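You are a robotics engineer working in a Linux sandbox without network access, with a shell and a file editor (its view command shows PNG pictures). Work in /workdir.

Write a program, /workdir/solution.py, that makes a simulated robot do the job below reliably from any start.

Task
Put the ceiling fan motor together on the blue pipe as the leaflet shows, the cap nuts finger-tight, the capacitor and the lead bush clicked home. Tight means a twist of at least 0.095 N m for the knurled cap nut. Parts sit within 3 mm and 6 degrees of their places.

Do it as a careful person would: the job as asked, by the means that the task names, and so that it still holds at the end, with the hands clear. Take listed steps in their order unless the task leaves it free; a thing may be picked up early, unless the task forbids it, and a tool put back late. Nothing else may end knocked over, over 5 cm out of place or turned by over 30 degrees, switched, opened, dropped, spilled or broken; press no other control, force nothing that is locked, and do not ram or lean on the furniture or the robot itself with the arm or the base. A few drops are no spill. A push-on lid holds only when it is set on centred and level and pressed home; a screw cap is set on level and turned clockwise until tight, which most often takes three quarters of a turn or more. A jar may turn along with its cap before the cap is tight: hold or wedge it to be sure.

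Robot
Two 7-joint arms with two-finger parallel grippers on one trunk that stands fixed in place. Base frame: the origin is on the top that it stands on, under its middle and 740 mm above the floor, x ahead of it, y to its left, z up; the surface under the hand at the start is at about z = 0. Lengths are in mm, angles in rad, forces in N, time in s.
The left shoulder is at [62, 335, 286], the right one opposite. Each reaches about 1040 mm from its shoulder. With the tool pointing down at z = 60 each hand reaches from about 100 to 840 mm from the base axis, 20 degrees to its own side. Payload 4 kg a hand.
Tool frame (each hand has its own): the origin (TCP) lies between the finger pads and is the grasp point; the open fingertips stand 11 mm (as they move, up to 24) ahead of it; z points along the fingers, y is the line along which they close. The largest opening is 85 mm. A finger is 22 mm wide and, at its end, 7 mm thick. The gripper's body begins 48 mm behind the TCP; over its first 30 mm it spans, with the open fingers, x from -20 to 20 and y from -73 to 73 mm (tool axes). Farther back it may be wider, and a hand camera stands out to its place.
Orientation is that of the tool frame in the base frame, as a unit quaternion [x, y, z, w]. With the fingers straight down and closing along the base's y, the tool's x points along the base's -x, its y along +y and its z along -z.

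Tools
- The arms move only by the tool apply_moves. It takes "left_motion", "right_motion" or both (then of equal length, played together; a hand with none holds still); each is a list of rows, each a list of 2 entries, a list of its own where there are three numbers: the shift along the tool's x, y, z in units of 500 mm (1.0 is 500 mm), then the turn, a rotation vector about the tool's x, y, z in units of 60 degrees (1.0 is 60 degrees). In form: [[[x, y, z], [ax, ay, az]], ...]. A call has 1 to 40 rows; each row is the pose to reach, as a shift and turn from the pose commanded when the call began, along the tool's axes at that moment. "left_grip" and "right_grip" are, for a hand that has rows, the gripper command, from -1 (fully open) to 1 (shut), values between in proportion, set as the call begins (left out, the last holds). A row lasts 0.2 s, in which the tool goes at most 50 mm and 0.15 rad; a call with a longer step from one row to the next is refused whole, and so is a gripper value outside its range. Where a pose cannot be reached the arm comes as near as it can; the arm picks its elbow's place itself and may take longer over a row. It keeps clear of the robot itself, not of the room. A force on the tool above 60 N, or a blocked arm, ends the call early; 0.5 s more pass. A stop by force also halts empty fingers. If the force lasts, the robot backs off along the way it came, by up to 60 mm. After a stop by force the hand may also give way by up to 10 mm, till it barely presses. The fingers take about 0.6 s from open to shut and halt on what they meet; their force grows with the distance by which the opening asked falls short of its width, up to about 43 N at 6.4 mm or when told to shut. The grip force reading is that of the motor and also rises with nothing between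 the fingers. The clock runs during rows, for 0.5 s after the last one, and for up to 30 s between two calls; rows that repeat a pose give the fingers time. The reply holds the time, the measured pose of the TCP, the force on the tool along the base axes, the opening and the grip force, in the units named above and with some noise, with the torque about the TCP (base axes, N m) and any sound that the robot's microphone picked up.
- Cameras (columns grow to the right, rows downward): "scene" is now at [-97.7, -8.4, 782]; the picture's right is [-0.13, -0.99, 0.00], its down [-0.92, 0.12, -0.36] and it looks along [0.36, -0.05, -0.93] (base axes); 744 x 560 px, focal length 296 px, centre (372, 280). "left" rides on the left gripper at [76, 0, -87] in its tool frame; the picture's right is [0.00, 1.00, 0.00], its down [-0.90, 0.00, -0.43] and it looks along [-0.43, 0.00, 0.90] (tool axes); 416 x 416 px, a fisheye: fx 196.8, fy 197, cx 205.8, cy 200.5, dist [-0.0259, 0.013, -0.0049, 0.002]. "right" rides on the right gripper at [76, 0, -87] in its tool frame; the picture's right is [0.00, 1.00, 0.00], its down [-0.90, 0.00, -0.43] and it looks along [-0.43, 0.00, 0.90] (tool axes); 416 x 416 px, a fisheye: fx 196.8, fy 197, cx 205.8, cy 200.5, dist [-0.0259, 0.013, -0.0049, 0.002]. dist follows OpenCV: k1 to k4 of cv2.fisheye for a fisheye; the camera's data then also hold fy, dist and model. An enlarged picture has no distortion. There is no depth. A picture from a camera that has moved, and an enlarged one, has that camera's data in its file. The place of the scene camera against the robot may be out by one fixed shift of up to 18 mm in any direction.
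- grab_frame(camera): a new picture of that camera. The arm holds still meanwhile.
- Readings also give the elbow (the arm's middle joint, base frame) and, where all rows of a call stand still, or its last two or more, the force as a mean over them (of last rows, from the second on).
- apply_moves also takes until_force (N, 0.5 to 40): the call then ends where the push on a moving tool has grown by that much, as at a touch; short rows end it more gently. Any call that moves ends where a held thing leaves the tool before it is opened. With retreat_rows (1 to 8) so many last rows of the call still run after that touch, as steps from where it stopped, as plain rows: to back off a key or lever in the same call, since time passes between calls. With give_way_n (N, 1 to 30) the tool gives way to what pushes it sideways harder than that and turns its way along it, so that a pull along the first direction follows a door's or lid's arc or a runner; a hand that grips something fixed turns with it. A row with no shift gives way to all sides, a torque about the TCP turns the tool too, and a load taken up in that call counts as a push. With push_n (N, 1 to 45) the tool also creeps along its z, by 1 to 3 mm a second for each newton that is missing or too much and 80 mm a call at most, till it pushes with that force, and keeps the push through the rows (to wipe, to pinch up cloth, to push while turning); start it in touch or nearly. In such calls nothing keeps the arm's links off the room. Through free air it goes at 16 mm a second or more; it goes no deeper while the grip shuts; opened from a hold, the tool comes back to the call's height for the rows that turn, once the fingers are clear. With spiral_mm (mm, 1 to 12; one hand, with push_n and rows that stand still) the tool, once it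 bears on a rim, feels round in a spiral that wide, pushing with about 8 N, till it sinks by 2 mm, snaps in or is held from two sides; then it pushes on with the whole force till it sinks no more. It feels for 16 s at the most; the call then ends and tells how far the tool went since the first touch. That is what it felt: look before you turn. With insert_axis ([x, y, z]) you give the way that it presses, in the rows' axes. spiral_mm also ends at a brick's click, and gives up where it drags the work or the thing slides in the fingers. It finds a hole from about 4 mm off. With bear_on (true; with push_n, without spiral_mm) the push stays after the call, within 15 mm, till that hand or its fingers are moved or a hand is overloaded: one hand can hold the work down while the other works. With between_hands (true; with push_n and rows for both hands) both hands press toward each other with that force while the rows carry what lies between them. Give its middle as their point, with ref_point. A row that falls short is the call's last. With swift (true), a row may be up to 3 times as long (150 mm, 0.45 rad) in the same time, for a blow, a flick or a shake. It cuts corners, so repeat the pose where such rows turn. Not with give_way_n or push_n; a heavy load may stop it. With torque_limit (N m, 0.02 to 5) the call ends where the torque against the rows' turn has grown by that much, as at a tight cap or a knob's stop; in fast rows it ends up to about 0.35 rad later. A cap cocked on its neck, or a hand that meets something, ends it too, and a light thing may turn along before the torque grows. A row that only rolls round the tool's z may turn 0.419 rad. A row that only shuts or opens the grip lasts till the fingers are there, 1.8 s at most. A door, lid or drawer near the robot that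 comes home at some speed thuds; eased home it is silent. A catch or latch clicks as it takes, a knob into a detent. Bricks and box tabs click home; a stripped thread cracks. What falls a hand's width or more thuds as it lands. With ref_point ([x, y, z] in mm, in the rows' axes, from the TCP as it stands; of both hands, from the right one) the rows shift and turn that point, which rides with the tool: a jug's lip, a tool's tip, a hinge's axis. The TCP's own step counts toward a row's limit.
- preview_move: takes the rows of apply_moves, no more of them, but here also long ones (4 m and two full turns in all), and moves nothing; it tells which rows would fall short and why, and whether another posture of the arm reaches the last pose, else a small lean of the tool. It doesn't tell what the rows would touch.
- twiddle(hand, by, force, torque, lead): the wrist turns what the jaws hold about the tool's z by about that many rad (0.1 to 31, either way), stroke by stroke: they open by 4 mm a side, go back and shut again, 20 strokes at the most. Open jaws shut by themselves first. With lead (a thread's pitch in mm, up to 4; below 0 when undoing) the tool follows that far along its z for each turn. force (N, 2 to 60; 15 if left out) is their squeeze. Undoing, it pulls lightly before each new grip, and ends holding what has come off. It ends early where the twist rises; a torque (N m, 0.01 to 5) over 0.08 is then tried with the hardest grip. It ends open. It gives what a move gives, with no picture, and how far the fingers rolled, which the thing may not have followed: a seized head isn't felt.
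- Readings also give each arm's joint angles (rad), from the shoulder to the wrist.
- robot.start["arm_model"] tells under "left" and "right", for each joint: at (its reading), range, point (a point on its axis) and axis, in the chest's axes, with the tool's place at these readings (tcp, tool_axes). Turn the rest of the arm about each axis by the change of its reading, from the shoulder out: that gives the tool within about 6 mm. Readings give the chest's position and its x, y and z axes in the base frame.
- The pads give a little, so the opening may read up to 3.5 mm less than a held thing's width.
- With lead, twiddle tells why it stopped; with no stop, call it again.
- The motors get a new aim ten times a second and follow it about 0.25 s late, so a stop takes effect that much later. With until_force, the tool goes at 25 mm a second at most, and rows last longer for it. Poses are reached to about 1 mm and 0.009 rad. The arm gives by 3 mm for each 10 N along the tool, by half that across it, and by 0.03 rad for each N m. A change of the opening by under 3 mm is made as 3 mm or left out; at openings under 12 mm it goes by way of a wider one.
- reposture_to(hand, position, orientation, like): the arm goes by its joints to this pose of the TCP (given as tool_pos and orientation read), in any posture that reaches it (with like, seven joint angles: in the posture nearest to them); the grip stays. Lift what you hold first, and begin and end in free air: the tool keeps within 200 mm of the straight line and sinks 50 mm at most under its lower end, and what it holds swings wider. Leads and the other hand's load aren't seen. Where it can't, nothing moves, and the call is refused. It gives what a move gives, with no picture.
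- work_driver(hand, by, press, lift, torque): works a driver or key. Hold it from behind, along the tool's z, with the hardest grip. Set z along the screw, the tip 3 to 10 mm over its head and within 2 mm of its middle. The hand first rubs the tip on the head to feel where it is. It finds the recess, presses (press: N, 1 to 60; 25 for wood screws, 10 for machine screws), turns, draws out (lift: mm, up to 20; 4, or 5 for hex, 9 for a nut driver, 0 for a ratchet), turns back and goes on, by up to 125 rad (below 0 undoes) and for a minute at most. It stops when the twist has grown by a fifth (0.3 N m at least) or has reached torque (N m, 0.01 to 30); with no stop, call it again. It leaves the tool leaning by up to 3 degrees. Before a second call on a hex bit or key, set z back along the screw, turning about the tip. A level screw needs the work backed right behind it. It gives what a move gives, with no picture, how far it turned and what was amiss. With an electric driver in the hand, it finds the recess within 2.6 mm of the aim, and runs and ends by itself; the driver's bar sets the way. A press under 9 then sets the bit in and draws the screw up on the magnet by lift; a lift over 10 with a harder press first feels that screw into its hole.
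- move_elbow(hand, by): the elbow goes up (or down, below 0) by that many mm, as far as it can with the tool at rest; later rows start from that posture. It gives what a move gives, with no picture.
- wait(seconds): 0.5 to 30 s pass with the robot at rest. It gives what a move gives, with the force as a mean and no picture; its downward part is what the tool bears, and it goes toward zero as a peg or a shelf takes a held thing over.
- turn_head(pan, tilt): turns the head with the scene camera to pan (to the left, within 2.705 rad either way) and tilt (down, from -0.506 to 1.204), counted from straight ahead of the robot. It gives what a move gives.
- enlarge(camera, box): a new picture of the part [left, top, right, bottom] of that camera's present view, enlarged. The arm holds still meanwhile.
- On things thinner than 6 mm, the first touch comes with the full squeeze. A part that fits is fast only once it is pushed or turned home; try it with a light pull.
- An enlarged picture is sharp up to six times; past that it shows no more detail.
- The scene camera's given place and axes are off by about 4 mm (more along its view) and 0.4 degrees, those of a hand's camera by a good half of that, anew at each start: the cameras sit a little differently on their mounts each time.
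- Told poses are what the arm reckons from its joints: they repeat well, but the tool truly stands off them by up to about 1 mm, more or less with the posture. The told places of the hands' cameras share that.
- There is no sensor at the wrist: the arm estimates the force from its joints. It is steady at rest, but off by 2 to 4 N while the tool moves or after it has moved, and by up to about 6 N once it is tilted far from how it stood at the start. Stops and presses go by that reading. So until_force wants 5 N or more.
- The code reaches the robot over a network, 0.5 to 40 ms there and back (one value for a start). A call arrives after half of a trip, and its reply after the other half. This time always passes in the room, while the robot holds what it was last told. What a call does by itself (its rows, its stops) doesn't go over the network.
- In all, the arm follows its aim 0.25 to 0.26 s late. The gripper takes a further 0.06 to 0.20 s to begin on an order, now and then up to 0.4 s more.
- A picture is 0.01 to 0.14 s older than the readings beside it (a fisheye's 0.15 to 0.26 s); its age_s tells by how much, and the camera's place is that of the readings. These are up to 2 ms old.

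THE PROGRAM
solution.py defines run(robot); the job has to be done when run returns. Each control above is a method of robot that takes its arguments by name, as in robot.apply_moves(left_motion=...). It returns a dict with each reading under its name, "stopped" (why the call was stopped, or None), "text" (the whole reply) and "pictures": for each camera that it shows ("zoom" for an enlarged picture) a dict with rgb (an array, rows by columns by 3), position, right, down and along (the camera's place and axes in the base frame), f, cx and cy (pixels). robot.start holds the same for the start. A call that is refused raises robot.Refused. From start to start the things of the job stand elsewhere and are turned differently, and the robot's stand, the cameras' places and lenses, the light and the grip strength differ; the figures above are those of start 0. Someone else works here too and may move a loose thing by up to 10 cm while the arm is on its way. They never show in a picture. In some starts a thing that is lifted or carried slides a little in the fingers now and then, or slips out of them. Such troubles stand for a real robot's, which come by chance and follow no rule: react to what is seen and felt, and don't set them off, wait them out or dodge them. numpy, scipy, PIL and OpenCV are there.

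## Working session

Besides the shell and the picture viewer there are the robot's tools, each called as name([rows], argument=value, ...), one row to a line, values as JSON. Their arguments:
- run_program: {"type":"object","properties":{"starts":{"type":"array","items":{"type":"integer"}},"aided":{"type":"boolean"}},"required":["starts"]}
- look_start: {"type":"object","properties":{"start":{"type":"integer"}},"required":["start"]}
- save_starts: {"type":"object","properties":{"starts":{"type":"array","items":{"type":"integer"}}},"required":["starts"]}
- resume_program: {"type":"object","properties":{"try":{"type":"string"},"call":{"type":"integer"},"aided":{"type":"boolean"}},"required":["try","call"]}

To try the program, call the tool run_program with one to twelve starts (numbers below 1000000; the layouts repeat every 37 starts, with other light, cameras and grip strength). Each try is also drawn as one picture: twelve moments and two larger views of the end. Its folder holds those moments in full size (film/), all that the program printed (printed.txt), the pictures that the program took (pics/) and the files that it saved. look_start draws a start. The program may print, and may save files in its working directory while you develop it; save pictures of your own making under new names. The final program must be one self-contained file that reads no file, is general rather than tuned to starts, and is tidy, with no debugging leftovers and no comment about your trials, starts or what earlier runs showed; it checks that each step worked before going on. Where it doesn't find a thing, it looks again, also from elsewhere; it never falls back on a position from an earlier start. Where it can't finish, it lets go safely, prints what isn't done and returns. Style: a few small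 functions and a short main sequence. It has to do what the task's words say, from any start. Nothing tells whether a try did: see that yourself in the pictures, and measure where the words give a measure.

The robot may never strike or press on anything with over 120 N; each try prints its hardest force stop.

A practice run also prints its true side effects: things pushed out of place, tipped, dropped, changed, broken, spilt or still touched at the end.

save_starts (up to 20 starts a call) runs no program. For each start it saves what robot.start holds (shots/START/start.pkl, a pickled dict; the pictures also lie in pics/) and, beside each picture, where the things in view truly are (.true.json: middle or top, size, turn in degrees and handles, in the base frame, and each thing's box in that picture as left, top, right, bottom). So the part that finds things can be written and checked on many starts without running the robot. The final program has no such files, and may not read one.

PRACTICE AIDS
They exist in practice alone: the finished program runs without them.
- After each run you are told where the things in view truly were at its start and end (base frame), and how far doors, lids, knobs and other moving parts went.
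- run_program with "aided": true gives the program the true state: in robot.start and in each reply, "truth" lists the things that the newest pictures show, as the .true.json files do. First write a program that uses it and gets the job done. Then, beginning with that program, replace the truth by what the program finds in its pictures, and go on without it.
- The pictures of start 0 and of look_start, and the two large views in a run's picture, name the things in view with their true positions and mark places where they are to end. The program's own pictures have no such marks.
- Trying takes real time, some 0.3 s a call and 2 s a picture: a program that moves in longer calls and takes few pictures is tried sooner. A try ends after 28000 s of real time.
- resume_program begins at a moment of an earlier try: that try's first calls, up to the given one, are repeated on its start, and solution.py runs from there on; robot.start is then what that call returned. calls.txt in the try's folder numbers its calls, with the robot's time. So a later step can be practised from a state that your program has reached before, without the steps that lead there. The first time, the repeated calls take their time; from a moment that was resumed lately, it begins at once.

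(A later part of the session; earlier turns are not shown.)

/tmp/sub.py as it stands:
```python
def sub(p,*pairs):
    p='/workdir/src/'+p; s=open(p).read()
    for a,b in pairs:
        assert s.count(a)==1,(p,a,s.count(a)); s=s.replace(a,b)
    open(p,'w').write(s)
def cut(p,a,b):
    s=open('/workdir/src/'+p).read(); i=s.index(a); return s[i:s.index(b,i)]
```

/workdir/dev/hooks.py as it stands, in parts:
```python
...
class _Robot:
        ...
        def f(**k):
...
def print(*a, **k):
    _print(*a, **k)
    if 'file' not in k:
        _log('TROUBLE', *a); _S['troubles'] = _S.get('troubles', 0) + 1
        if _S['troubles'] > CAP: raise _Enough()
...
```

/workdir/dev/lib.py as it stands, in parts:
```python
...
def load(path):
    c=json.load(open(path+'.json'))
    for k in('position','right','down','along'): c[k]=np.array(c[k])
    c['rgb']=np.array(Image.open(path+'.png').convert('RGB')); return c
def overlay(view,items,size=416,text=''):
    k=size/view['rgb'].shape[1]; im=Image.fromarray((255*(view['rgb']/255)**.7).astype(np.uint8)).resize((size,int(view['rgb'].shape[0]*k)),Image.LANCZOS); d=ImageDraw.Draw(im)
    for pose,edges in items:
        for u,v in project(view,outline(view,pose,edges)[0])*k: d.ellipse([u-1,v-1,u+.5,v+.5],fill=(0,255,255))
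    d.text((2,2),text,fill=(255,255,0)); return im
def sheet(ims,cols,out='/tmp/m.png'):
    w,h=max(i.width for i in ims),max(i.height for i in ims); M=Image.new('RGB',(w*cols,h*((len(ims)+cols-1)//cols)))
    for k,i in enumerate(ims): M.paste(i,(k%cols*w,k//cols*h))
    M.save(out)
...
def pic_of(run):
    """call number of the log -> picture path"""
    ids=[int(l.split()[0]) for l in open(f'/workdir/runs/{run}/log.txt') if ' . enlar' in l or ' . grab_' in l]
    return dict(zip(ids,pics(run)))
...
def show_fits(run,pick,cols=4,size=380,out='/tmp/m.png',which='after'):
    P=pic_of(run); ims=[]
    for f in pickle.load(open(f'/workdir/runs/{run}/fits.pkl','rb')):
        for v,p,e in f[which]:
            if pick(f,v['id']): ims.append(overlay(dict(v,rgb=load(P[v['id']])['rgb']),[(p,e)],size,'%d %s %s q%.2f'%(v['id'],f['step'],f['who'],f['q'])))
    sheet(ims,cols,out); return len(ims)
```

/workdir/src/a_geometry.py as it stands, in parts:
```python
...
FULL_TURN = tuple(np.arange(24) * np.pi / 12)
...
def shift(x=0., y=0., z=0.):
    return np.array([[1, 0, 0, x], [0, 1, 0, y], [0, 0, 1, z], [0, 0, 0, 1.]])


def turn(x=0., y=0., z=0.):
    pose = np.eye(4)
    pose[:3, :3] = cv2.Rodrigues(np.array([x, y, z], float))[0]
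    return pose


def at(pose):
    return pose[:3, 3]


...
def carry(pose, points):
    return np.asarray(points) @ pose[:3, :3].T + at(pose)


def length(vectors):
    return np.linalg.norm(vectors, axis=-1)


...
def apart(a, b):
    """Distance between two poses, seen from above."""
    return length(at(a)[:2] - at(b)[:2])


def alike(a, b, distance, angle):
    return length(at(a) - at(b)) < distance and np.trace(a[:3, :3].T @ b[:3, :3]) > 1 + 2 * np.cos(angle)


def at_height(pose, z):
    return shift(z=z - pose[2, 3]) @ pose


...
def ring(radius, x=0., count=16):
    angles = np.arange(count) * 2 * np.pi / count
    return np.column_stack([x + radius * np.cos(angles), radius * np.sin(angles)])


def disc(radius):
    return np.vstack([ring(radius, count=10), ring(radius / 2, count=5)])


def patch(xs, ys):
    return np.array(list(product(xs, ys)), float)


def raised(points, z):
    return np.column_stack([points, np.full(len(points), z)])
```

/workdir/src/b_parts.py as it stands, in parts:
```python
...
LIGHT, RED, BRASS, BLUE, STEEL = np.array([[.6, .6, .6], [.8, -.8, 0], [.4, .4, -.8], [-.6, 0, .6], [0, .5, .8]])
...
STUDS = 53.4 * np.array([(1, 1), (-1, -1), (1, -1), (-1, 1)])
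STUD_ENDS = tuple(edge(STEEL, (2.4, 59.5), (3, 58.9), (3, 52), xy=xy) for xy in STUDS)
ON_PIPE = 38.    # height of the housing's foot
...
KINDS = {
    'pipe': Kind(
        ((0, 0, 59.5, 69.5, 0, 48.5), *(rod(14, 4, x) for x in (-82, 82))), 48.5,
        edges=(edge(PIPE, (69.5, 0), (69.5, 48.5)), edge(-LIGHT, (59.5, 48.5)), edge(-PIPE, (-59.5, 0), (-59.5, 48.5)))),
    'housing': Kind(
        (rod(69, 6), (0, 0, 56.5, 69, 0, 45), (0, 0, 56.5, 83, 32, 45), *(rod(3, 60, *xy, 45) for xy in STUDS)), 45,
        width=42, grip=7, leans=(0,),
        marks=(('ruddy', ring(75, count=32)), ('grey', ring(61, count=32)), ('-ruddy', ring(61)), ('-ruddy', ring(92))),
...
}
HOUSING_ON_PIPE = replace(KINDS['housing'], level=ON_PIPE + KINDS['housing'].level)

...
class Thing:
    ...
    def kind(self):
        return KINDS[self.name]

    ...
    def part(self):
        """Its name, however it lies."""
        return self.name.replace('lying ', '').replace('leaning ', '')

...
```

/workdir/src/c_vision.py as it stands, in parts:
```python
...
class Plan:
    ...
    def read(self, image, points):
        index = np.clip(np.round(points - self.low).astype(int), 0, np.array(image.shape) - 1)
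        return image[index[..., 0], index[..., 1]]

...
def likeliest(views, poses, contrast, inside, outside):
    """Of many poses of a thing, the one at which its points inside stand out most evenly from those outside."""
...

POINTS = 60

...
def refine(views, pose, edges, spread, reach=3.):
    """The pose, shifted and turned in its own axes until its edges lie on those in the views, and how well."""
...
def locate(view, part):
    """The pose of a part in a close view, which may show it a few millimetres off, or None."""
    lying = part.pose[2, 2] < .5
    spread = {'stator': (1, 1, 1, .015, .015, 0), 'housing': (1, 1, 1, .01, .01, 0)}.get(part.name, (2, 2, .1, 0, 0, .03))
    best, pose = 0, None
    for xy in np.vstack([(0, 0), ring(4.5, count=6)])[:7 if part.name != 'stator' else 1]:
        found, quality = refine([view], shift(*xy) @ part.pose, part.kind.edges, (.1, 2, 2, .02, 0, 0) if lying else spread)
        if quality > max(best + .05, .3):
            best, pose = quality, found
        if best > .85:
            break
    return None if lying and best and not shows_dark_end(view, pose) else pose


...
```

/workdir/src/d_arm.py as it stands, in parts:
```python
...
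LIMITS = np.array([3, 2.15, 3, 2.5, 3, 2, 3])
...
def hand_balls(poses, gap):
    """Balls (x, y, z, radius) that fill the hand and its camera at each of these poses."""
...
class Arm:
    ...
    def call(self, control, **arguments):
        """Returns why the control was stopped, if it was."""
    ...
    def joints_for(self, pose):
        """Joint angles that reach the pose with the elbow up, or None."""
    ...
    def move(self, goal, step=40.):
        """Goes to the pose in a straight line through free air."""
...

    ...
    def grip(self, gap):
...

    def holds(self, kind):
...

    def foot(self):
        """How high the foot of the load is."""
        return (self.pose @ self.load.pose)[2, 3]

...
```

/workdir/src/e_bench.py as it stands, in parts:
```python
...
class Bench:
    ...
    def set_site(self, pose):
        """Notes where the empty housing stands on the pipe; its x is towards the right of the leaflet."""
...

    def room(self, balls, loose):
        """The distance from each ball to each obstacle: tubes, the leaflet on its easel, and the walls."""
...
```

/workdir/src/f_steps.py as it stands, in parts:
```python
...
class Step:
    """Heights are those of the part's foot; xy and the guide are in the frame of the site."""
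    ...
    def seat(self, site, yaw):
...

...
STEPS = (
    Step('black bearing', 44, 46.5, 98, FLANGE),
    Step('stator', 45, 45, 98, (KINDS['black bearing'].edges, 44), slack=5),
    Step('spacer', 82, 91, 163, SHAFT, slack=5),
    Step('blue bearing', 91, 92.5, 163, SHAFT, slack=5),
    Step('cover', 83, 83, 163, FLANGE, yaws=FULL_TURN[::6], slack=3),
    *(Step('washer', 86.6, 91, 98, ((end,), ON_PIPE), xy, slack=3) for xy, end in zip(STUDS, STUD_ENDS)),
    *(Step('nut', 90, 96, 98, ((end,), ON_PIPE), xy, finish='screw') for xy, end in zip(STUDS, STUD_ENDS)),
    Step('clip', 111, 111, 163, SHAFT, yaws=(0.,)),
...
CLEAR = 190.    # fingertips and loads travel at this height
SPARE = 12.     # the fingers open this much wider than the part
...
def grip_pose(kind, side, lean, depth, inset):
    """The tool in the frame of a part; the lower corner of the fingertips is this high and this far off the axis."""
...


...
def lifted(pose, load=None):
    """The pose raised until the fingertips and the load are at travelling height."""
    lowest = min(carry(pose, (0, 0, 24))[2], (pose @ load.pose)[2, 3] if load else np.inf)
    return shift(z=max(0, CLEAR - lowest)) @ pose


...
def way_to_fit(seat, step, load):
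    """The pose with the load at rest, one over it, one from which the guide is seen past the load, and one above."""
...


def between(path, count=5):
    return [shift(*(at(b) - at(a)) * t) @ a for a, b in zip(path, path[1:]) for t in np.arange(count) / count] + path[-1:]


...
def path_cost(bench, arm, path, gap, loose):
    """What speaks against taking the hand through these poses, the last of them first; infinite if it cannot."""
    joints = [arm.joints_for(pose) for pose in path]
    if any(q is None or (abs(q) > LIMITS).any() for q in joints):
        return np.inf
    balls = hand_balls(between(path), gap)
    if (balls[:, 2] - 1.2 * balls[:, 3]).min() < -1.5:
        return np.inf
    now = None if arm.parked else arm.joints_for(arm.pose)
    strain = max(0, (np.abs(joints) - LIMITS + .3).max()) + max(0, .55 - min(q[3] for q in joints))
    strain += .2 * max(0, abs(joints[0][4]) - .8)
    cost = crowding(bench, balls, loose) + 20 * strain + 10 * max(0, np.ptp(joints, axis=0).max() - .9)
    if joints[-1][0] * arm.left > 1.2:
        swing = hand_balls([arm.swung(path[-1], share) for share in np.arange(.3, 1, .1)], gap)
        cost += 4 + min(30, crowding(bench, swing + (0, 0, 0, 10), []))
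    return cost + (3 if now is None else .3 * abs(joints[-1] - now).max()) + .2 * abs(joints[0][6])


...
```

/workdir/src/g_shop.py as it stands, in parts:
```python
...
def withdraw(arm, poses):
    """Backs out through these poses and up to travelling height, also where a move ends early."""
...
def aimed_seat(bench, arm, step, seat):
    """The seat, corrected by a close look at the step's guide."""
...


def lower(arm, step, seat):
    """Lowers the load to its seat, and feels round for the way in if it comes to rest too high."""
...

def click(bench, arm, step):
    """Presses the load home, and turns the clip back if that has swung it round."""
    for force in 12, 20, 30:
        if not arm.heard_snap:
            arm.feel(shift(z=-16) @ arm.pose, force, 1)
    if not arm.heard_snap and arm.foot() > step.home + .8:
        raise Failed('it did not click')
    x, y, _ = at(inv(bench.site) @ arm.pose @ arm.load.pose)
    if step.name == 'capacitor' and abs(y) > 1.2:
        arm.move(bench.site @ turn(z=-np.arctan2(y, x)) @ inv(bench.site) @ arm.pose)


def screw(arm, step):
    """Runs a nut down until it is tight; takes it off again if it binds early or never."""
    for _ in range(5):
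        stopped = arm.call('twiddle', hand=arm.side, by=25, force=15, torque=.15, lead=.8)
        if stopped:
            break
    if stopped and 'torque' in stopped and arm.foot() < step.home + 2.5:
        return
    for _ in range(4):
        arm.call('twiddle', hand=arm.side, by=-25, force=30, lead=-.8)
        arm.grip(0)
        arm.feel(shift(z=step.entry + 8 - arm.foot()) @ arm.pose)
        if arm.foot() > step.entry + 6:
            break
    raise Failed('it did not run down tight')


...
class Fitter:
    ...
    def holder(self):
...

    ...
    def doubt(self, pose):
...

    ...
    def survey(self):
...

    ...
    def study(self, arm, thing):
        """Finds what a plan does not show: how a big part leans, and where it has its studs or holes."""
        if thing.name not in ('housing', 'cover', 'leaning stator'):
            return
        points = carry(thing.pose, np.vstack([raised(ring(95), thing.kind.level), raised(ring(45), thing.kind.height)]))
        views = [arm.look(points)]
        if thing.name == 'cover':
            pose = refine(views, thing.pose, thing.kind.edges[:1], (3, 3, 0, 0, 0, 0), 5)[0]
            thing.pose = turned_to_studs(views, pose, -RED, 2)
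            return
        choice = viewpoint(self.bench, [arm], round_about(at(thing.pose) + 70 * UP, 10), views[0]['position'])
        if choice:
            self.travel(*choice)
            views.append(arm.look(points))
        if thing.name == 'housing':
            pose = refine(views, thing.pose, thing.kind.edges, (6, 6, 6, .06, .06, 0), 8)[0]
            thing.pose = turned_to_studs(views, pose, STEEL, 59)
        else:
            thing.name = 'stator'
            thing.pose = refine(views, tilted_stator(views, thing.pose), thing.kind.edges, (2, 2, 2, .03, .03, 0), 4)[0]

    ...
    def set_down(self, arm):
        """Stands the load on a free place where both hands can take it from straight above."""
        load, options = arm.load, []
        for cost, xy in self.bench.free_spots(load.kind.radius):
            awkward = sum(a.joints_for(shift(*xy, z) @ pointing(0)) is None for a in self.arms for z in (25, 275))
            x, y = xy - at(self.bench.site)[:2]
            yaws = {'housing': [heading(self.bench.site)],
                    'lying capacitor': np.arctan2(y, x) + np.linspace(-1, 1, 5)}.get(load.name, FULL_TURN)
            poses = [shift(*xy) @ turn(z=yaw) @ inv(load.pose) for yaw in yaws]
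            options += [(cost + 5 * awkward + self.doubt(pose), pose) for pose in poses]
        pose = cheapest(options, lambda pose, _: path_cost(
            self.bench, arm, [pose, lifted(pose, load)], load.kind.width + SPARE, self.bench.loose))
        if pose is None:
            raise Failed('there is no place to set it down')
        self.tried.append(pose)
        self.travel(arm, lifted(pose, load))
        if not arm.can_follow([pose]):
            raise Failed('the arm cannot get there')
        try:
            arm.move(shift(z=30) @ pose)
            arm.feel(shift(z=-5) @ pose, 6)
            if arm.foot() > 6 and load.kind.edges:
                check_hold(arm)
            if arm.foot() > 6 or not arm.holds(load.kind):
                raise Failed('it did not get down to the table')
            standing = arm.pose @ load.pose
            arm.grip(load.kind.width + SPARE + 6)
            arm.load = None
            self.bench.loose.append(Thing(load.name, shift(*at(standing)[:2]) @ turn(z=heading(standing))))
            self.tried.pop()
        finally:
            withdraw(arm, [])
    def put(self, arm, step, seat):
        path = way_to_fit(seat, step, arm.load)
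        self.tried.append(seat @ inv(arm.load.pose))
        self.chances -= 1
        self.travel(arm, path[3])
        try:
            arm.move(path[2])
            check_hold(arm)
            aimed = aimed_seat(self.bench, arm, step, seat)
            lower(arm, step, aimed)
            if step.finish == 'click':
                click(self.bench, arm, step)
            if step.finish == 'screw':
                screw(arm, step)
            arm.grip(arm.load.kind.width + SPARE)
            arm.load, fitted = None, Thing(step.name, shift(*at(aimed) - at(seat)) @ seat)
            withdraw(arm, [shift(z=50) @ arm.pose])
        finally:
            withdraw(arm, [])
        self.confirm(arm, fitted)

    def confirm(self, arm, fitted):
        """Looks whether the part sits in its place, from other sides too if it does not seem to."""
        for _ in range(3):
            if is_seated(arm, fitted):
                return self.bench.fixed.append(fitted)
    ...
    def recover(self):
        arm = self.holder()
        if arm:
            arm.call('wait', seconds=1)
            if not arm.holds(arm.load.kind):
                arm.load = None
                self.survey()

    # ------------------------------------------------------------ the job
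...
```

```bash
cd /workdir; cat > /tmp/s2.py <<'E'
exec(open('/workdir/dev/lib.py').read())
print(show_fits('019_start2',lambda f,i: f['who']=='study' and f['step']=='stator',cols=5,size=330))
E
python3 /tmp/s2.py; grep -h "fit study" runs/019_start*/log.txt | grep stator | cut -c1-200
```

```text
10
 189    364   fit study q 0.49 x -1.25 1.65 -0.15 0.008 0.003 0.000 [302.3 -174.1 -3.7 | tilt 10.5 yaw 0.2] TRUTH d fan stator [302.0, -177.0, 62.0] foot -19.0 tilt 19 yaw -136.0
 206    387   fit study q 0.86 x -5.74 0.12 0.21 0.001 0.048 0.000 [319.9 -180.5 5.7 | tilt 19.2 yaw 0.9] TRUTH d fan stator [301.0, -176.0, 62.0] foot -19.0 tilt 19 yaw -137.0
  87    190   fit study q 0.91 x 2.53 3.16 0.54 0.029 -0.022 0.000 [185.5 -146.0 -1.3 | tilt 0.4 yaw -0.0] TRUTH d fan stator [186.0, -146.0, 59.0] foot 0.0 tilt 0 yaw -147.0
 187    436   fit study q 0.84 x -2.36 2.18 1.11 0.018 0.021 0.000 [287.8 144.3 -1.0 | tilt 0.4 yaw 0.0] TRUTH d fan stator [288.0, 145.0, 59.0] foot 0.0 tilt 0 yaw 132.0
  90    206   fit study q 0.89 x -2.90 0.76 -0.02 0.005 0.026 0.000 [149.1 -159.4 0.2 | tilt 0.3 yaw 0.0] TRUTH d fan stator [149.0, -159.0, 59.0] foot 0.0 tilt 0 yaw -59.0
 219    445   fit study q 0.39 x -0.03 -0.64 -0.96 0.000 -0.005 0.000 [366.2 -89.7 -9.2 | tilt 10.3 yaw -0.2] TRUTH d fan stator [357.0, -85.0, 63.0] foot -20.0 tilt 22 yaw 10.0
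 231    458   fit study q 0.39 x 0.73 -0.14 -1.08 0.005 0.012 0.000 [353.5 -86.4 -5.9 | tilt 22.8 yaw -0.6] TRUTH d fan stator [357.0, -85.0, 63.0] foot -20.0 tilt 22 yaw 10.0
 243    472   fit study q 0.45 x 3.88 -0.59 1.26 0.000 -0.024 0.000 [360.5 -94.8 2.1 | tilt 28.0 yaw -2.0] TRUTH d fan stator [357.0, -85.0, 63.0] foot -20.0 tilt 22 yaw 10.0
 255    486   fit study q 0.37 x 0.89 0.63 0.84 0.009 -0.007 0.000 [346.1 -98.6 -5.2 | tilt 42.9 yaw -7.8] TRUTH d fan stator [357.0, -85.0, 63.0] foot -20.0 tilt 22 yaw 10.0
 270    512   fit study q 0.90 x -5.59 -0.73 0.56 -0.008 0.048 0.000 [375.8 -69.2 8.1 | tilt 22.5 yaw -2.6] TRUTH d fan stator [357.0, -85.0, 63.0] foot -20.0 tilt 22 yaw 10.0
 124    268   fit study q 0.90 x -1.31 2.02 -1.10 0.013 0.011 0.000 [193.7 87.5 0.1 | tilt 0.1 yaw 0.0] TRUTH d fan stator [194.0, 88.0, 59.0] foot 0.0 tilt 0 yaw -112.0
 215    419   fit study q 0.91 x 1.05 3.55 1.28 0.035 -0.008 0.000 [249.6 -110.5 0.9 | tilt 0.3 yaw -0.0] TRUTH d fan stator [250.0, -110.0, 59.0] foot 0.0 tilt 0 yaw -131.0
 194    382   fit study q 0.89 x 1.85 1.60 -1.38 0.012 -0.011 0.000 [463.8 -83.9 9.8 | tilt 22.9 yaw -1.5] TRUTH d fan stator [484.0, -75.0, 64.0] foot -20.0 tilt 23 yaw -20.0
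```

View /tmp/m.png

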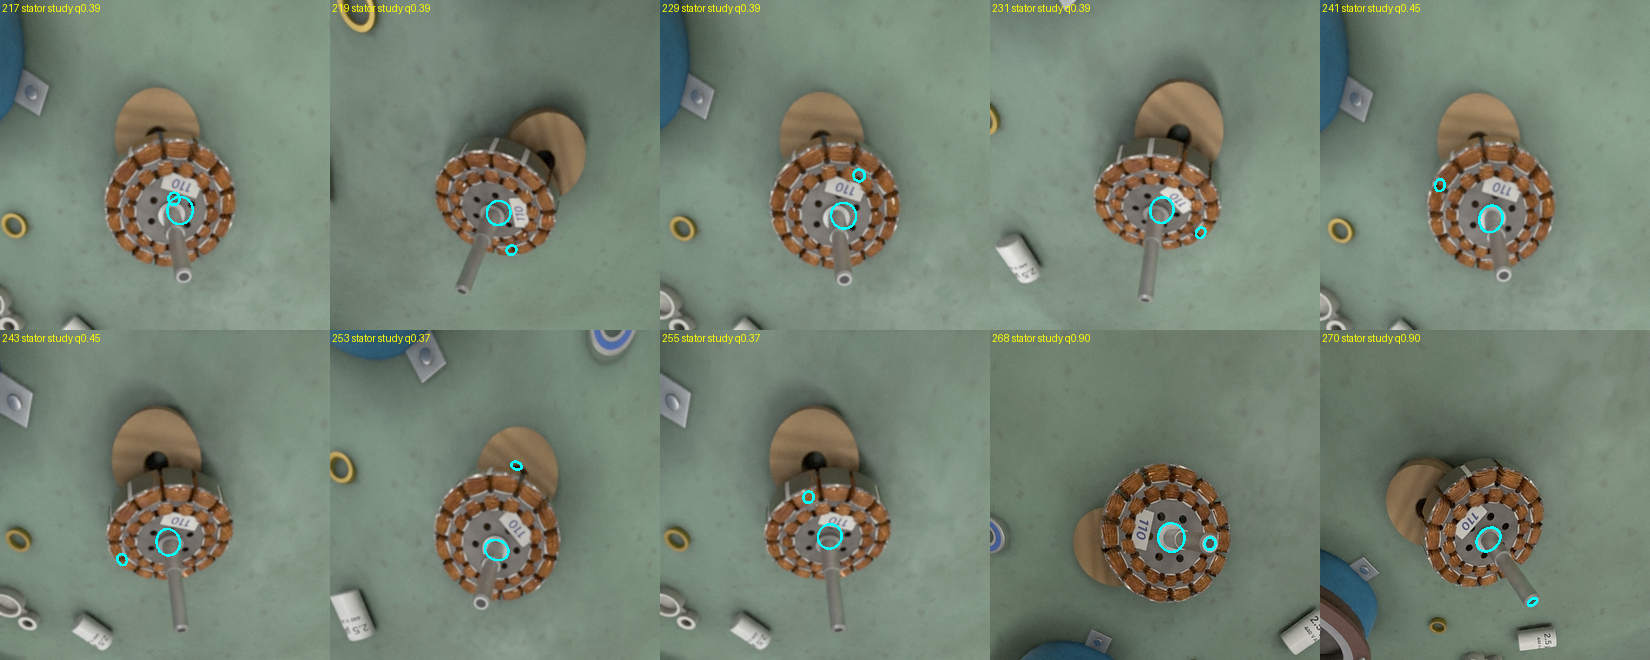

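```bash
cd /workdir; cat > /tmp/s3.py <<'E'
exec(open('/workdir/dev/lib.py').read())
import pickle
data=[]
for run in sorted(os.listdir('runs')):
    f=f'runs/{run}/fits.pkl'
    if not os.path.exists(f) or not os.path.exists(f'runs/{run}/log.txt'): continue
    try: P=pic_of(run); F=pickle.load(open(f,'rb'))
    except Exception as e: print(run,e); continue
    for x in F:
        if x['who']=='study' and len(x['after'])==2 and len(x['after'][0][2])==2 and x['step']=='stator':
            try: views=[dict(v,rgb=load(P[v['id']])['rgb']) for v,_,_ in x['after']]
            except KeyError: continue
            data.append((run,views,x['after'][0][1],x['q']))
pickle.dump(data,open('/tmp/stators.pkl','wb'))
for run,views,pose,q in data: print(run,[v['id'] for v in views],round(q,2),at(pose),round(np.degrees(np.arccos(pose[2,2]))))
E
python3 /tmp/s3.py
```

```text
016_start0 [79, 81] 0.83 [ 320.3  -180.94    6.83] 19
016_start16 [79, 81] 0.46 [276.13 141.74   8.83] 21
016_start16 [91, 93] 0.88 [289.07 144.36   0.95] 0
016_start4 [79, 81] 0.53 [197.85  96.71   9.38] 18
016_start4 [91, 93] 0.89 [193.55  87.61  -0.31] 0
016_start4 [118, 120] 0.88 [197.71  84.06   1.4 ] 0
016_start4 [146, 148] 0.9 [196.76  84.35   1.22] 0
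016_start9 [94, 96] 0.35 [452.81 -92.9   13.93] 33
016_start9 [109, 111] 0.61 [457.33 -81.06  12.48] 26
018_start0 [92, 94] 0.6 [ 329.42 -186.63   11.78] 24
018_start1 [147, 149] 0.57 [ 376.79 -141.49    4.15] 18
018_start12 [182, 184] 0.92 [195.64 121.13  -0.13] 6
018_start4 [81, 83] 0.84 [193.6   87.31   1.28] 0
018_start4 [280, 282] 0.2 [466.72 280.65  23.51] 8
019_start0 [187, 189] 0.49 [ 302.31 -174.08   -3.68] 11
019_start0 [204, 206] 0.86 [ 319.87 -180.47    5.73] 19
019_start13 [85, 87] 0.91 [ 185.5  -145.95   -1.35] 0
019_start16 [185, 187] 0.84 [287.76 144.34  -0.97] 0
019_start17 [88, 90] 0.89 [ 149.06 -159.38    0.16] 0
019_start2 [217, 219] 0.39 [366.17 -89.66  -9.19] 10
019_start2 [229, 231] 0.39 [353.49 -86.36  -5.94] 23
019_start2 [241, 243] 0.45 [360.45 -94.78   2.14] 28
019_start2 [253, 255] 0.37 [346.14 -98.6   -5.23] 43
019_start2 [268, 270] 0.9 [375.82 -69.21   8.11] 22
019_start4 [122, 124] 0.9 [193.69  87.49   0.11] 0
019_start8 [213, 215] 0.91 [ 249.63 -110.47    0.91] 0
019_start9 [192, 194] 0.89 [463.81 -83.89   9.83] 23
```

```bash
cd /workdir; cat > /tmp/s4.py <<'E'
exec(open('/workdir/dev/lib.py').read())
data=pickle.load(open('/tmp/stators.pkl','rb'))
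def tilted_stator(views, pose):
    windings, others = (raised(np.vstack([ring(r, count=24) for r in radii]), 36) for radii in ((31, 43, 49), (21, 62)))
    places = [shift(x, y, 3) @ at_height(pose, 0) for x, y in product(range(-24, 25), repeat=2)]
    middle = likeliest(views, places, RED, windings, others) @ shift(z=36)
    tilts = [middle @ turn(x, y) for x, y in product(np.arange(-.6, .6, .012), repeat=2)]
    poses = [tilted @ shift(z=z - 36) for tilted in tilts for z in range(-6, 9, 2)]
    return likeliest(views, poses, -LIGHT, raised(disc(2.5), 118), raised(ring(4.6), 118))
ims=[]
for run,views,pose,q in data:
    t=time.time(); c=carry(pose,(0,0,36))
    p0=shift(c[0]+6,c[1]-8)
    views=[views[0],views[1]]
    _old=colours_at
    def colours_at(view,px): return np.concatenate([_old(view,px[i:i+30000]) for i in range(0,len(px),30000)])
    p=tilted_stator(views,p0); colours_at=_old
    p2,q2=refine(views,p,KINDS['stator'].edges,(2,2,2,.03,.03,0),4)
    print(run,views[0]['id'],round(q,2),'->',round(q2,2),at(p),at(p2),round(np.degrees(np.arccos(p2[2,2]))),round(time.time()-t,1))
    if q2<.75: ims+=[overlay(v,[(p2,KINDS['stator'].edges)],330,run) for v in views]
if ims: sheet(ims,4)
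E
python3 /tmp/s4.py
```

```text
016_start0 79 0.83 -> 0.8 [ 324.07 -180.48    9.13] [ 320.28 -180.81    7.05] 19 0.7
016_start16 79 0.46 -> 0.88 [290.65 143.45  -2.98] [288.14 144.71  -2.12] 0 0.6
016_start16 91 0.88 -> 0.88 [290.35 142.92   1.01] [288.99 144.39   0.93] 0 0.5
016_start4 79 0.53 -> 0.88 [195.24  84.49   1.01] [193.63  87.21   0.19] 0 0.5
016_start4 91 0.89 -> 0.89 [194.97  84.8    1.01] [193.59  87.55   0.06] 0 0.6
016_start4 118 0.88 -> 0.88 [197.68  84.22   1.  ] [197.71  84.07   1.45] 0 0.6
016_start4 146 0.9 -> 0.9 [198.17  84.5    1.  ] [196.7   84.33   1.22] 0 0.6
016_start9 94 0.35 -> 0.68 [455.58 -81.3    8.32] [460.02 -83.84   8.08] 24 0.6
016_start9 109 0.61 -> 0.56 [459.4  -86.72  11.96] [460.59 -85.45  11.49] 25 0.6
018_start0 92 0.6 -> 0.88 [ 321.44 -182.09    7.02] [ 320.34 -181.52    7.61] 19 0.5
018_start1 147 0.57 -> 0.9 [ 375.77 -142.      2.85] [ 374.04 -146.15    2.52] 16 0.5
018_start12 182 0.92 -> 0.92 [196.56 122.24  -0.81] [195.62 121.07  -0.42] 6 0.5
018_start4 81 0.84 -> 0.84 [195.11  85.98   1.01] [193.59  87.38   1.19] 0 0.6
018_start4 280 0.2 -> 0.39 [489.45 291.32  12.  ] [488.25 291.94  12.35] 44 0.5
019_start0 187 0.49 -> 0.85 [ 323.92 -182.59    7.33] [ 320.73 -181.17    6.09] 19 0.5
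019_start0 204 0.86 -> 0.86 [ 322.91 -181.49    7.16] [ 319.52 -180.52    5.59] 19 0.6
019_start13 85 0.91 -> 0.9 [ 182.66 -147.68   -0.98] [ 185.51 -145.84   -1.33] 0 0.6
019_start16 185 0.84 -> 0.85 [289.26 142.62  -0.99] [287.69 144.39  -0.93] 0 0.6
019_start17 88 0.89 -> 0.89 [ 152.   -160.66    1.01] [ 149.08 -159.42    0.21] 0 0.6
019_start2 217 0.39 -> 0.88 [375.76 -73.16   9.13] [373.96 -69.18   8.79] 22 0.6
019_start2 229 0.39 -> 0.9 [373.84 -68.25   9.41] [373.95 -68.9    8.25] 23 0.7
019_start2 241 0.45 -> 0.83 [375.65 -68.93   7.79] [374.88 -68.98   7.86] 23 0.6
019_start2 253 0.37 -> 0.86 [375.21 -67.6    7.9 ] [374.47 -68.65   7.57] 23 0.6
019_start2 268 0.9 -> 0.62 [377.04 -63.9    9.95] [377.6  -62.98  10.65] 25 0.6
019_start4 122 0.9 -> 0.9 [193.73  84.65   1.01] [193.64  87.44   0.1 ] 0 0.6
019_start8 213 0.91 -> 0.9 [ 248.23 -111.75    1.01] [ 249.57 -110.29    0.98] 0 0.5
019_start9 192 0.89 -> 0.6 [456.24 -81.54  12.08] [456.29 -81.12  12.74] 26 0.5
```

```bash
cd /workdir; python3 - <<'E'
s=open('/tmp/s4.py').read()
a=s.index('def tilted_stator'); b=s.index('ims=[]')
s=s[:a]+'''def tilted_stator(views, pose):
    def tilts(pose, height, reach):
        return [pose @ shift(z=height) @ turn(x, y) @ shift(z=-height) for x, y in product(np.arange(-reach, reach, .012), repeat=2)]
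    windings = RED, *(raised(np.vstack([ring(r, count=24) for r in radii]), 36) for radii in ((31, 43, 49), (21, 62)))
    bore = -LIGHT, raised(disc(2.5), 118), raised(ring(4.6), 118)
    pose = likeliest(views, [shift(x, y, 3) @ pose for x, y in product(range(-24, 25), repeat=2)], *windings)
    pose = likeliest(views, [tilted @ shift(z=z) for tilted in tilts(pose, 36, .6) for z in range(-6, 9, 2)], *bore)
    return likeliest(views, tilts(pose, 118, .12), *windings)
'''+s[b:]
open('/tmp/s4.py','w').write(s)
E
python3 /tmp/s4.py | cut -c1-110
```

```text
016_start0 79 0.83 -> 0.85 [ 321.36 -183.34    8.4 ] [ 320.18 -181.02    6.89] 19 0.7
016_start16 79 0.46 -> 0.88 [292.06 142.04  -2.92] [288.24 144.64  -2.09] 0 0.6
016_start16 91 0.88 -> 0.88 [290.35 144.33   1.  ] [288.98 144.45   0.91] 0 0.6
016_start4 79 0.53 -> 0.88 [193.82  85.91   0.98] [193.57  87.27   0.17] 0 0.6
016_start4 91 0.89 -> 0.89 [193.55  86.22   0.98] [193.52  87.63   0.03] 0 0.7
016_start4 118 0.88 -> 0.88 [197.68  84.22   1.  ] [197.71  84.07   1.45] 0 0.6
016_start4 146 0.9 -> 0.9 [196.75  84.5    0.99] [196.64  84.33   1.23] 0 0.6
016_start9 94 0.35 -> 0.68 [456.91 -82.74   7.89] [460.16 -83.91   7.89] 24 0.6
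016_start9 109 0.61 -> 0.57 [459.26 -79.69  11.09] [458.14 -80.3   11.95] 25 0.7
018_start0 92 0.6 -> 0.88 [ 321.44 -182.09    7.02] [ 320.34 -181.52    7.61] 19 0.6
018_start1 147 0.57 -> 0.89 [ 374.43 -144.72    1.92] [ 373.98 -146.31    2.42] 15 0.6
018_start12 182 0.92 -> 0.92 [195.15 120.83  -0.61] [195.57 121.02  -0.41] 6 0.6
018_start4 81 0.84 -> 0.85 [193.7   85.98   1.  ] [193.51  87.42   1.15] 0 0.6
018_start4 280 0.2 -> 0.32 [485.91 282.13   4.05] [486.31 281.56   4.25] 39 0.6
019_start0 187 0.49 -> 0.83 [ 326.6  -179.72    8.13] [ 321.24 -180.95    6.31] 20 0.6
019_start0 204 0.86 -> 0.86 [ 324.27 -178.65    7.44] [ 319.68 -180.39    5.66] 19 0.7
019_start13 85 0.91 -> 0.9 [ 184.08 -147.68   -1.  ] [ 185.6  -145.82   -1.35] 0 0.6
019_start16 185 0.84 -> 0.89 [289.26 144.03  -1.01] [287.67 144.59  -0.95] 0 0.6
019_start17 88 0.89 -> 0.89 [ 152.   -160.66    1.01] [ 149.08 -159.42    0.21] 0 0.6
019_start2 217 0.39 -> 0.87 [375.4  -64.96  11.31] [374.13 -68.5    9.09] 23 0.6
019_start2 229 0.39 -> 0.88 [377.72 -64.36  11.83] [374.42 -68.28   8.65] 23 0.6
019_start2 241 0.45 -> 0.72 [380.89 -66.48  10.35] [376.31 -68.35   8.72] 24 0.6
019_start2 253 0.37 -> 0.76 [380.45 -65.18  10.5 ] [375.52 -68.05   8.25] 24 0.6
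019_start2 268 0.9 -> 0.9 [379.96 -69.48   9.22] [375.7  -69.25   8.03] 22 0.7
019_start4 122 0.9 -> 0.9 [195.14  86.06   0.99] [193.7   87.53   0.09] 0 0.6
019_start8 213 0.91 -> 0.9 [ 248.23 -111.75    1.01] [ 249.57 -110.29    0.98] 0 0.6
019_start9 192 0.89 -> 0.89 [462.8  -84.49   9.56] [463.82 -83.83   9.69] 23 0.6
```

```bash
cd /workdir; cat dev/fake.py | head -80
```

```text
exec(open('/workdir/dev/lib.py').read())
import io, contextlib, traceback
RealPlan=Plan
class Refused(Exception): pass
def truth_things(truth):
    out=[]
    for t in truth:
        n=NAMES.get(t['name']) or {'stator rest':'rest'}.get(t['name'])
        if not n: continue
        c=np.array(t['centre']); y=np.radians(t['yaw'])
        if n=='clip': p=shift(*c[:2])@turn(z=y)@shift(-19)
        elif n=='stator': n='leaning stator'; p=shift(*c[:2])
        elif n=='washer': p=shift(*c[:2])@turn(z=y)
        elif n=='housing': continue
        else: p=shift(*c[:2])@turn(z=y)
        out.append(Thing(n,p))
    W=[t for t in out if t.name=='washer']
    if W: out.append(Thing('rail',shift(*np.mean([at(w.pose) for w in W],0))@turn(z=heading(W[0].pose))))
    return out
class FakeRobot:
    Refused=Refused
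    def __init__(s,start,world):
        s.st=pickle.load(open(f'/workdir/shots/{start}/start.pkl','rb')); s.world=world; s.log=[]; s.pose={}; s.gap={}; s.lens={}
        for a in 'left','right':
            p=shift(*s.st[a+'_tool_pos']); p[:3,:3]=Rotation.from_quat(s.st[a+'_orientation']).as_matrix(); s.pose[a]=p; s.gap[a]=85.
            s.lens[a]=carried_view(inv(p),s.st['pictures'][a])
    def reply(s,stopped=None,text='',**k):
        r={'stopped':stopped,'text':text,**k}
        for a in s.pose:
            r[a+'_tool_pos']=at(s.pose[a]).copy(); r[a+'_orientation']=Rotation.from_matrix(s.pose[a][:3,:3]).as_quat(); r[a+'_finger_gap']=s.gap[a]
        return r
    def wait(s,seconds): return s.reply()
    def turn_head(s,pan,tilt): return s.reply()
    def view(s,camera): return s.st['pictures']['scene'] if camera=='scene' else carried_view(s.pose[camera],s.lens[camera])
    def grab_frame(s,camera): s.log.append('pic'); return {'pictures':{camera:s.view(camera)}}
    def enlarge(s,camera,box):
        s.log.append('pic')
        assert box[2]>box[0]+5 and box[3]>box[1]+5, box
        return {'pictures':{'zoom':s.view(camera)}}
    def reposture_to(s,hand,position,orientation,like=None):
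        p=shift(*position); p[:3,:3]=Rotation.from_quat(orientation).as_matrix(); s.pose[hand]=p; s.log.append('jump'); return s.reply()
    def preview_move(s,**k): return {'text':'every row is in reach'}
    def twiddle(s,hand,by,force,lead,torque=None):
        s.pose[hand]=shift(z=-5.5)@s.pose[hand]; s.gap[hand]=20; return s.reply('the twist at the wrist rose to the torque asked for')
    def apply_moves(s,until_force=None,push_n=None,spiral_mm=None,insert_axis=None,**k):
        a='left' if 'left_motion' in k else 'right'; rows=k[a+'_motion']; assert 1<=len(rows)<=40; s.log.append('move')
        prev=np.eye(4)
        for sh,ro in rows:
            c=shift(*np.array(sh)*500)@turn(*np.array(ro)*np.pi/3); d=inv(prev)@c; prev=c
            assert length(at(d))<=50 and length(spin(d))<=.15,(at(d),spin(d))
        s.pose[a]=s.pose[a]@c; text=''
        arm=next((x for x in s.fitter.arms if x.side==a),None)
        if until_force and arm.load:
            floor=s.step.held if apart(s.pose[a]@arm.load.pose,s.fitter.bench.site)<90 else 0
            if until_force>10: floor=s.step.home; text='heard: snap'
            foot=(s.pose[a]@arm.load.pose)[2,3]
            if foot<floor: s.pose[a]=shift(z=floor-foot)@s.pose[a]
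        if a+'_grip' in k:
            assert -1<=k[a+'_grip']<=1
            s.gap[a]=(1-k[a+'_grip'])/2*85
            if s.gap[a]<1:
                near=min((t for t in s.world if t.name not in('rail','rest')),key=lambda t:apart(t.pose,s.pose[a])+100*(not t.name.endswith(s.step.name)))
                s.world.remove(near); s.gap[a]=near.kind.width-1.5
            elif arm.load and apart(s.pose[a]@arm.load.pose,s.fitter.bench.housing.pose)>90:
                p=s.pose[a]@arm.load.pose; s.world.append(Thing(arm.load.name,shift(*at(p)[:2])@turn(z=heading(p))))
        return s.reply(text=text)
def trial(start):
    global Plan, shows_dark_end, refine, fit, turned_to_studs, tilted_stator
    d=pickle.load(open(f'/workdir/runs/015_start{start}/data.pkl','rb')); t0=time.time()
    real=RealPlan(d['tiles']+[d['cam']],(-200,-750),(1000,800)); world=truth_things(d['truth']); rb=FakeRobot(start,world); out=[]
    world+=[Thing(n,shift(x,y)) for n,x,y in {0:[('nut',300,-41)],9:[('spacer',395,88)]}.get(start,[])]
    class FakePlan(RealPlan):
        def __init__(s,views,low,high): s.eye,s.low,s.high=views[0]['position'],np.array(low),np.array(high)
        def share(s,colour,points): return np.zeros(points.shape[:-2])+(colour=="seen")*(abs(points-(s.low+s.high)/2).max()<170)
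        def slide(s,xy,a,b): return xy
        def table(s): return real.table()
        def clearance(s,p): return real.clearance(p)
        def find(s,kind):
            if kind is LEAFLET: return real.find(kind)
            return [(.9,t.pose.copy()) for t in world if t.kind is kind and t.name!='housing' and (abs(at(t.pose)[:2]-(s.low+s.high)/2)<140).all()]
```

```bash
cd /workdir; cat > /tmp/w13.py <<'E'
exec(open('/workdir/dev/lib.py').read())
class B(Bench):
    def __init__(s): pass
b=B(); b.leaflet=shift(600,100); b.walls=np.array([[-90,-600],[745,600]]); b.set_site(shift(390,95)@turn(z=-np.pi/2)); b.loose=[]
for n,z in ('stator',45),('cover',83): b.fixed.append(Thing(n,at_height(b.site,z)))
class A(Arm):
    def __init__(s,side): s.side,s.left=side,1 if side=='left' else -1; s.shoulder=np.array([60.,330*s.left,286]); s.parked=True
a=A('left'); k=KINDS['washer']
for lean in .75,-.75,.52,-.52:
  inset=min(11*np.cos(lean),2.5/np.tan(abs(lean)))
  for depth in -4,.5:
    load=Thing('washer',inv(grip_pose(k,0,lean,depth,inset)))
    step=STEPS[6]; out=[]
    for yaw in FULL_TURN[::2]:
        path=way_to_fit(step.seat(b.site,yaw),step,load)
        J=[a.joints_for(p) for p in path]
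        out.append('J' if any(q is None or (abs(q)>LIMITS).any() for q in J) else round(float(b.room(hand_balls(between(path),26),[]).min()),1))
    print(lean,depth,out)
E
python3 /tmp/w13.py
```

```text
0.75 -4 [0.7, 'J', 'J', 'J', -5.0, -5.0, -7.7, -10.6, 'J', -7.7, -5.0, -5.0]
0.75 0.5 [1.8, 'J', 'J', 'J', -0.5, -0.5, -3.8, -10.0, 'J', -3.8, -0.5, -0.5]
-0.75 -4 [-7.7, -10.6, -10.6, -7.7, -5.0, -5.0, 0.7, 'J', 'J', 'J', -5.0, -5.0]
-0.75 0.5 [-3.8, -10.0, -10.0, -3.8, -0.5, -0.5, 1.8, 'J', 'J', 'J', -0.5, -0.5]
0.52 -4 [1.0, 'J', 'J', 'J', -5.0, -5.0, -4.5, 2.4, 'J', -4.5, -5.0, -5.0]
0.52 0.5 [2.0, 'J', 'J', 'J', -0.5, -0.5, -0.5, 3.7, 'J', -0.5, -0.5, -0.5]
-0.52 -4 [-4.5, 2.4, 2.4, -4.5, -5.0, -5.0, 1.0, 'J', 'J', 'J', -5.0, -5.0]
-0.52 0.5 [-0.5, 3.7, 3.7, -0.5, -0.5, -0.5, 2.0, 'J', 'J', 'J', -0.5, -0.5]
```

```bash
cd /workdir; cp -r src /tmp/src_019; cat > /tmp/e1.py <<'E'
exec(open('/tmp/sub.py').read())
sub('c_vision.py',
(cut('c_vision.py','def tilted_stator','POINTS = 60'),'''def tilted_stator(views, pose):
    """The stator's pose from two views: first the middle of its windings, then the bore of its shaft."""
    def tilts(pose, height, reach):
        return [pose @ shift(z=height) @ turn(x, y) @ shift(z=-height) for x, y in patch(*[np.arange(-reach, reach, .012)] * 2)]

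    windings = RED, *(raised(np.vstack([ring(r, count=24) for r in radii]), 36) for radii in ((31, 43, 49), (21, 62)))
    bore = -LIGHT, raised(disc(2.5), 118), raised(ring(4.6), 118)
    pose = likeliest(views, [shift(x, y, 3) @ pose for x, y in product(range(-24, 25), repeat=2)], *windings)
    pose = likeliest(views, [likeliest(views, tilts(pose, 36, .6) @ shift(z=z), *bore) for z in range(-6, 9, 2)], *bore)
    return likeliest(views, tilts(pose, 118, .12), *windings)


'''),
("if quality > max(best + .05, .3):","if quality > max(best + .05, .55 if part.name == 'stator' else .3):"))
sub('b_parts.py',("width=42, grip=7, leans=(0,),","least=.3, width=42, grip=7, leans=(0,),"),
("level=ON_PIPE + KINDS['housing'].level)","level=ON_PIPE + KINDS['housing'].level, least=.5)"))
sub('f_steps.py',("xy, slack=3) for xy, end in zip(STUDS, STUD_ENDS)),\n    *(Step('nut'","xy, slack=4.5) for xy, end in zip(STUDS, STUD_ENDS)),\n    *(Step('nut'"),
("""    if (balls[:, 2] - 1.2 * balls[:, 3]).min() < -1.5:
""","""    if lowest(balls) < -1.5:
"""),
("""def between(""","""def lowest(balls):
    return (balls[:, 2] - 1.2 * balls[:, 3]).min()


def between("""),
("""    lowest = min(carry(pose, (0, 0, 24))[2], (pose @ load.pose)[2, 3] if load else np.inf)
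    return shift(z=max(0, CLEAR - lowest)) @ pose""","""    height = min(carry(pose, (0, 0, 24))[2], (pose @ load.pose)[2, 3] if load else np.inf)
    return shift(z=max(0, CLEAR - height)) @ pose"""),
("""    strain += .2 * max(0, abs(joints[0][4]) - .8)
""","""    strain += .2 * max(0, abs(joints[0][4]) - .8) + max(0, 4 - length(at(path[0]) - arm.shoulder * (1, -1, 0)) / 40)
"""))
sub('g_shop.py',
(cut('g_shop.py',"    x, y, _ = at(inv(bench.site) @ arm.pose @ arm.load.pose)","def screw"),'''

def turn_back(bench, arm, step):
    """Brings a load back to its bearing if it has dragged the housing or the clip round."""
    x, y, _ = at(inv(bench.site) @ arm.pose @ arm.load.pose)
    angle = np.angle(complex(x, y) / complex(*step.xy))
    if abs(angle) > .035:
        arm.move(bench.site @ turn(z=-angle) @ inv(bench.site) @ arm.pose)


'''),
('''def click(bench, arm, step):
    """Presses the load home, and turns the clip back if that has swung it round."""
''','''def click(arm, step):
    """Presses the load home."""
'''),
('''                click(self.bench, arm, step)
            if step.finish == 'screw':
                screw(arm, step)
            arm.grip(arm.load.kind.width + SPARE)
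            arm.load, fitted = None, Thing(step.name, shift(*at(aimed) - at(seat)) @ seat)
''','''                click(arm, step)
            if step.finish == 'screw':
                screw(arm, step)
            elif any(step.xy):
                turn_back(self.bench, arm, step)
            fitted = Thing(step.name, shift(*(at(arm.pose @ arm.load.pose) - at(seat))[:2]) @ seat)
            arm.grip(arm.load.kind.width + SPARE)
            arm.load = None
'''),
('''            aimed = aimed_seat(self.bench, arm, step, seat)
            lower(arm, step, aimed)
''','''            lower(arm, step, aimed_seat(self.bench, arm, step, seat))
'''),
("(6, 6, 6, .06, .06, 0), 8)","(6, 6, 6, .1, .1, 0), 8)"),
('''        load, options = arm.load, []
''','''        load, options = arm.load, []
        drop = max(0, -lowest(hand_balls([inv(load.pose)], load.kind.width + SPARE)))
'''),
("poses = [shift(*xy) @ turn(z=yaw) @ inv(load.pose) for yaw in yaws]","poses = [shift(*xy, drop) @ turn(z=yaw) @ inv(load.pose) for yaw in yaws]"),
("if arm.foot() > 6 and load.kind.edges:","if arm.foot() > drop + 6 and load.kind.edges:"),
("if arm.foot() > 6 or not arm.holds(load.kind):","if arm.foot() > drop + 6 or not arm.holds(load.kind):"),
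)
E
python3 /tmp/e1.py; grep -n "doubt\|tried" src/*.py
```

```text
src/g_shop.py:182:        self.tried = []     # tool poses that were used in vain in this step
src/g_shop.py:192:    def doubt(self, pose):
src/g_shop.py:193:        return 25 * sum(alike(pose, tried, 50, .6) for tried in self.tried)
src/g_shop.py:305:        options = [(self.doubt(seat @ inv(load.pose)), seat) for seat in seats]
src/g_shop.py:321:                  if step.takes(thing) and sum(apart(thing.pose, tried) < 30 for tried in self.tried) < 5]
src/g_shop.py:322:        return cheapest([(cost + 20 * (1 - thing.score) + self.doubt(part.pose @ grip), Grasp(arm, thing, part, grip, firm))
src/g_shop.py:346:        self.tried.append(grasp.pose)
src/g_shop.py:379:        self.tried.pop()
src/g_shop.py:392:            options += [(cost + 5 * awkward + self.doubt(pose), pose) for pose in poses]
src/g_shop.py:397:        self.tried.append(pose)
src/g_shop.py:412:            self.tried.pop()
src/g_shop.py:418:        self.tried.append(seat @ inv(arm.load.pose))
src/g_shop.py:461:        self.tried = []
```

```bash
cd /workdir; cat > /tmp/e2.py <<'E'
exec(open('/tmp/sub.py').read())
sub('g_shop.py',
("self.tried = []     # tool poses that were used in vain in this step","self.tried = []     # the arms and tool poses that were used in vain in this step"),
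("""    def doubt(self, pose):
        return 25 * sum(alike(pose, tried, 50, .6) for tried in self.tried)
""","""    def doubt(self, arm, pose):
        return sum(20 * alike(pose, tried, 50, .6) + 6 * (apart(pose, tried) < 120) for used, tried in self.tried if used is arm)
"""),
("self.doubt(seat @ inv(load.pose))","self.doubt(arm, seat @ inv(load.pose))"),
("for tried in self.tried) < 5]","for _, tried in self.tried) < 5]"),
("self.doubt(part.pose @ grip)","self.doubt(arm, part.pose @ grip)"),
("self.tried.append(grasp.pose)","self.tried.append((arm, grasp.pose))"),
("self.doubt(pose), pose)","self.doubt(arm, pose), pose)"),
("self.tried.append(pose)","self.tried.append((arm, pose))"),
("self.tried.append(seat @ inv(arm.load.pose))","self.tried.append((arm, seat @ inv(arm.load.pose)))"),
("""            fitted = Thing(step.name, shift(*(at(arm.pose @ arm.load.pose) - at(seat))[:2]) @ seat)
""","""            seat = shift(*(at(arm.pose @ arm.load.pose) - at(seat))[:2]) @ seat
"""),
("""            withdraw(arm, [shift(z=50) @ arm.pose])
        finally:
            withdraw(arm, [])
        self.confirm(arm, fitted)
""","""            withdraw(arm, [shift(z=50) @ arm.pose])
        except Failed:
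            if step.finish or not arm.lost_load():
                raise
            print(f'{step.name}: it slipped out over its place')
        finally:
            withdraw(arm, [])
        self.confirm(arm, Thing(step.name, seat))
"""),
("""        arm = self.holder()
        if arm:
            arm.call('wait', seconds=1)
            if not arm.holds(arm.load.kind):
                arm.load = None
                self.survey()
""","""        if self.holder() and self.holder().lost_load():
            self.survey()
"""))
sub('d_arm.py',("""    def foot(self):""","""    def lost_load(self):
        \"\"\"Whether the load has left the fingers; if so it is forgotten.\"\"\"
        self.call('wait', seconds=1)
        if not self.holds(self.load.kind):
            self.load = None
        return not self.load

    def foot(self):"""))
E
python3 /tmp/e2.py; ./build.sh dev None 12; time OMP_NUM_THREADS=1 python3 dev/fake.py 0 13 2>&1 | tail -20
```

```text
1554 solution.py
  nut             2.2s j6 m15 p5 l pick nut lean 0 swing 0.4 
  nut             2.9s j6 m28 p7 l pick nut lean 43 swing 0.9; set down [392. -47.]; l pick nut lean 0 swing -0.8 
  nut             3.2s j7 m28 p7 l pick nut lean 43 swing -2.5; set down [392. -47.]; l pick nut lean 0 swing -0.8 
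  nut             2.9s j8 m28 p7 r pick nut lean 20 swing 1.5; set down [392. -47.]; r pick nut lean 0 swing 0.7 
  clip            0.1s j3 m15 p5 r pick clip lean 10 swing 0.2 
  capacitor       1.8s j20 m103 p8 l pick lying capacitor lean 0 swing -1.3; set down [ 342. -272.]; l pick lying capacitor lean 0 swing -1.1; set down [ 342. -272.]; l pick lying capacitor lean 0 swing -1.1; set down [ 342. -272.]; l  
Traceback (most recent call last):
  File "/workdir/dev/fake.py", line 105, in trial
    with contextlib.redirect_stdout(buf): f.install(step)
                                          ~~~~~~~~~^^^^^^
  File "/workdir/src/g_shop.py", line 489, in install
    return self.handle(step)
           ~~~~~~~~~~~^^^^^^
  File "/workdir/dev/fake.py", line 93, in handle
    def handle(s,step): rb.step=step; super().handle(step)
                                      ~~~~~~~~~~~~~~^^^^^^
  File "/workdir/src/g_shop.py", line 478, in handle
    raise Failed(f'the {step.name} could not be put in its place')
Failed: the capacitor could not be put in its place

real	0m37.127s
user	1m9.047s
sys	0m1.713s
```

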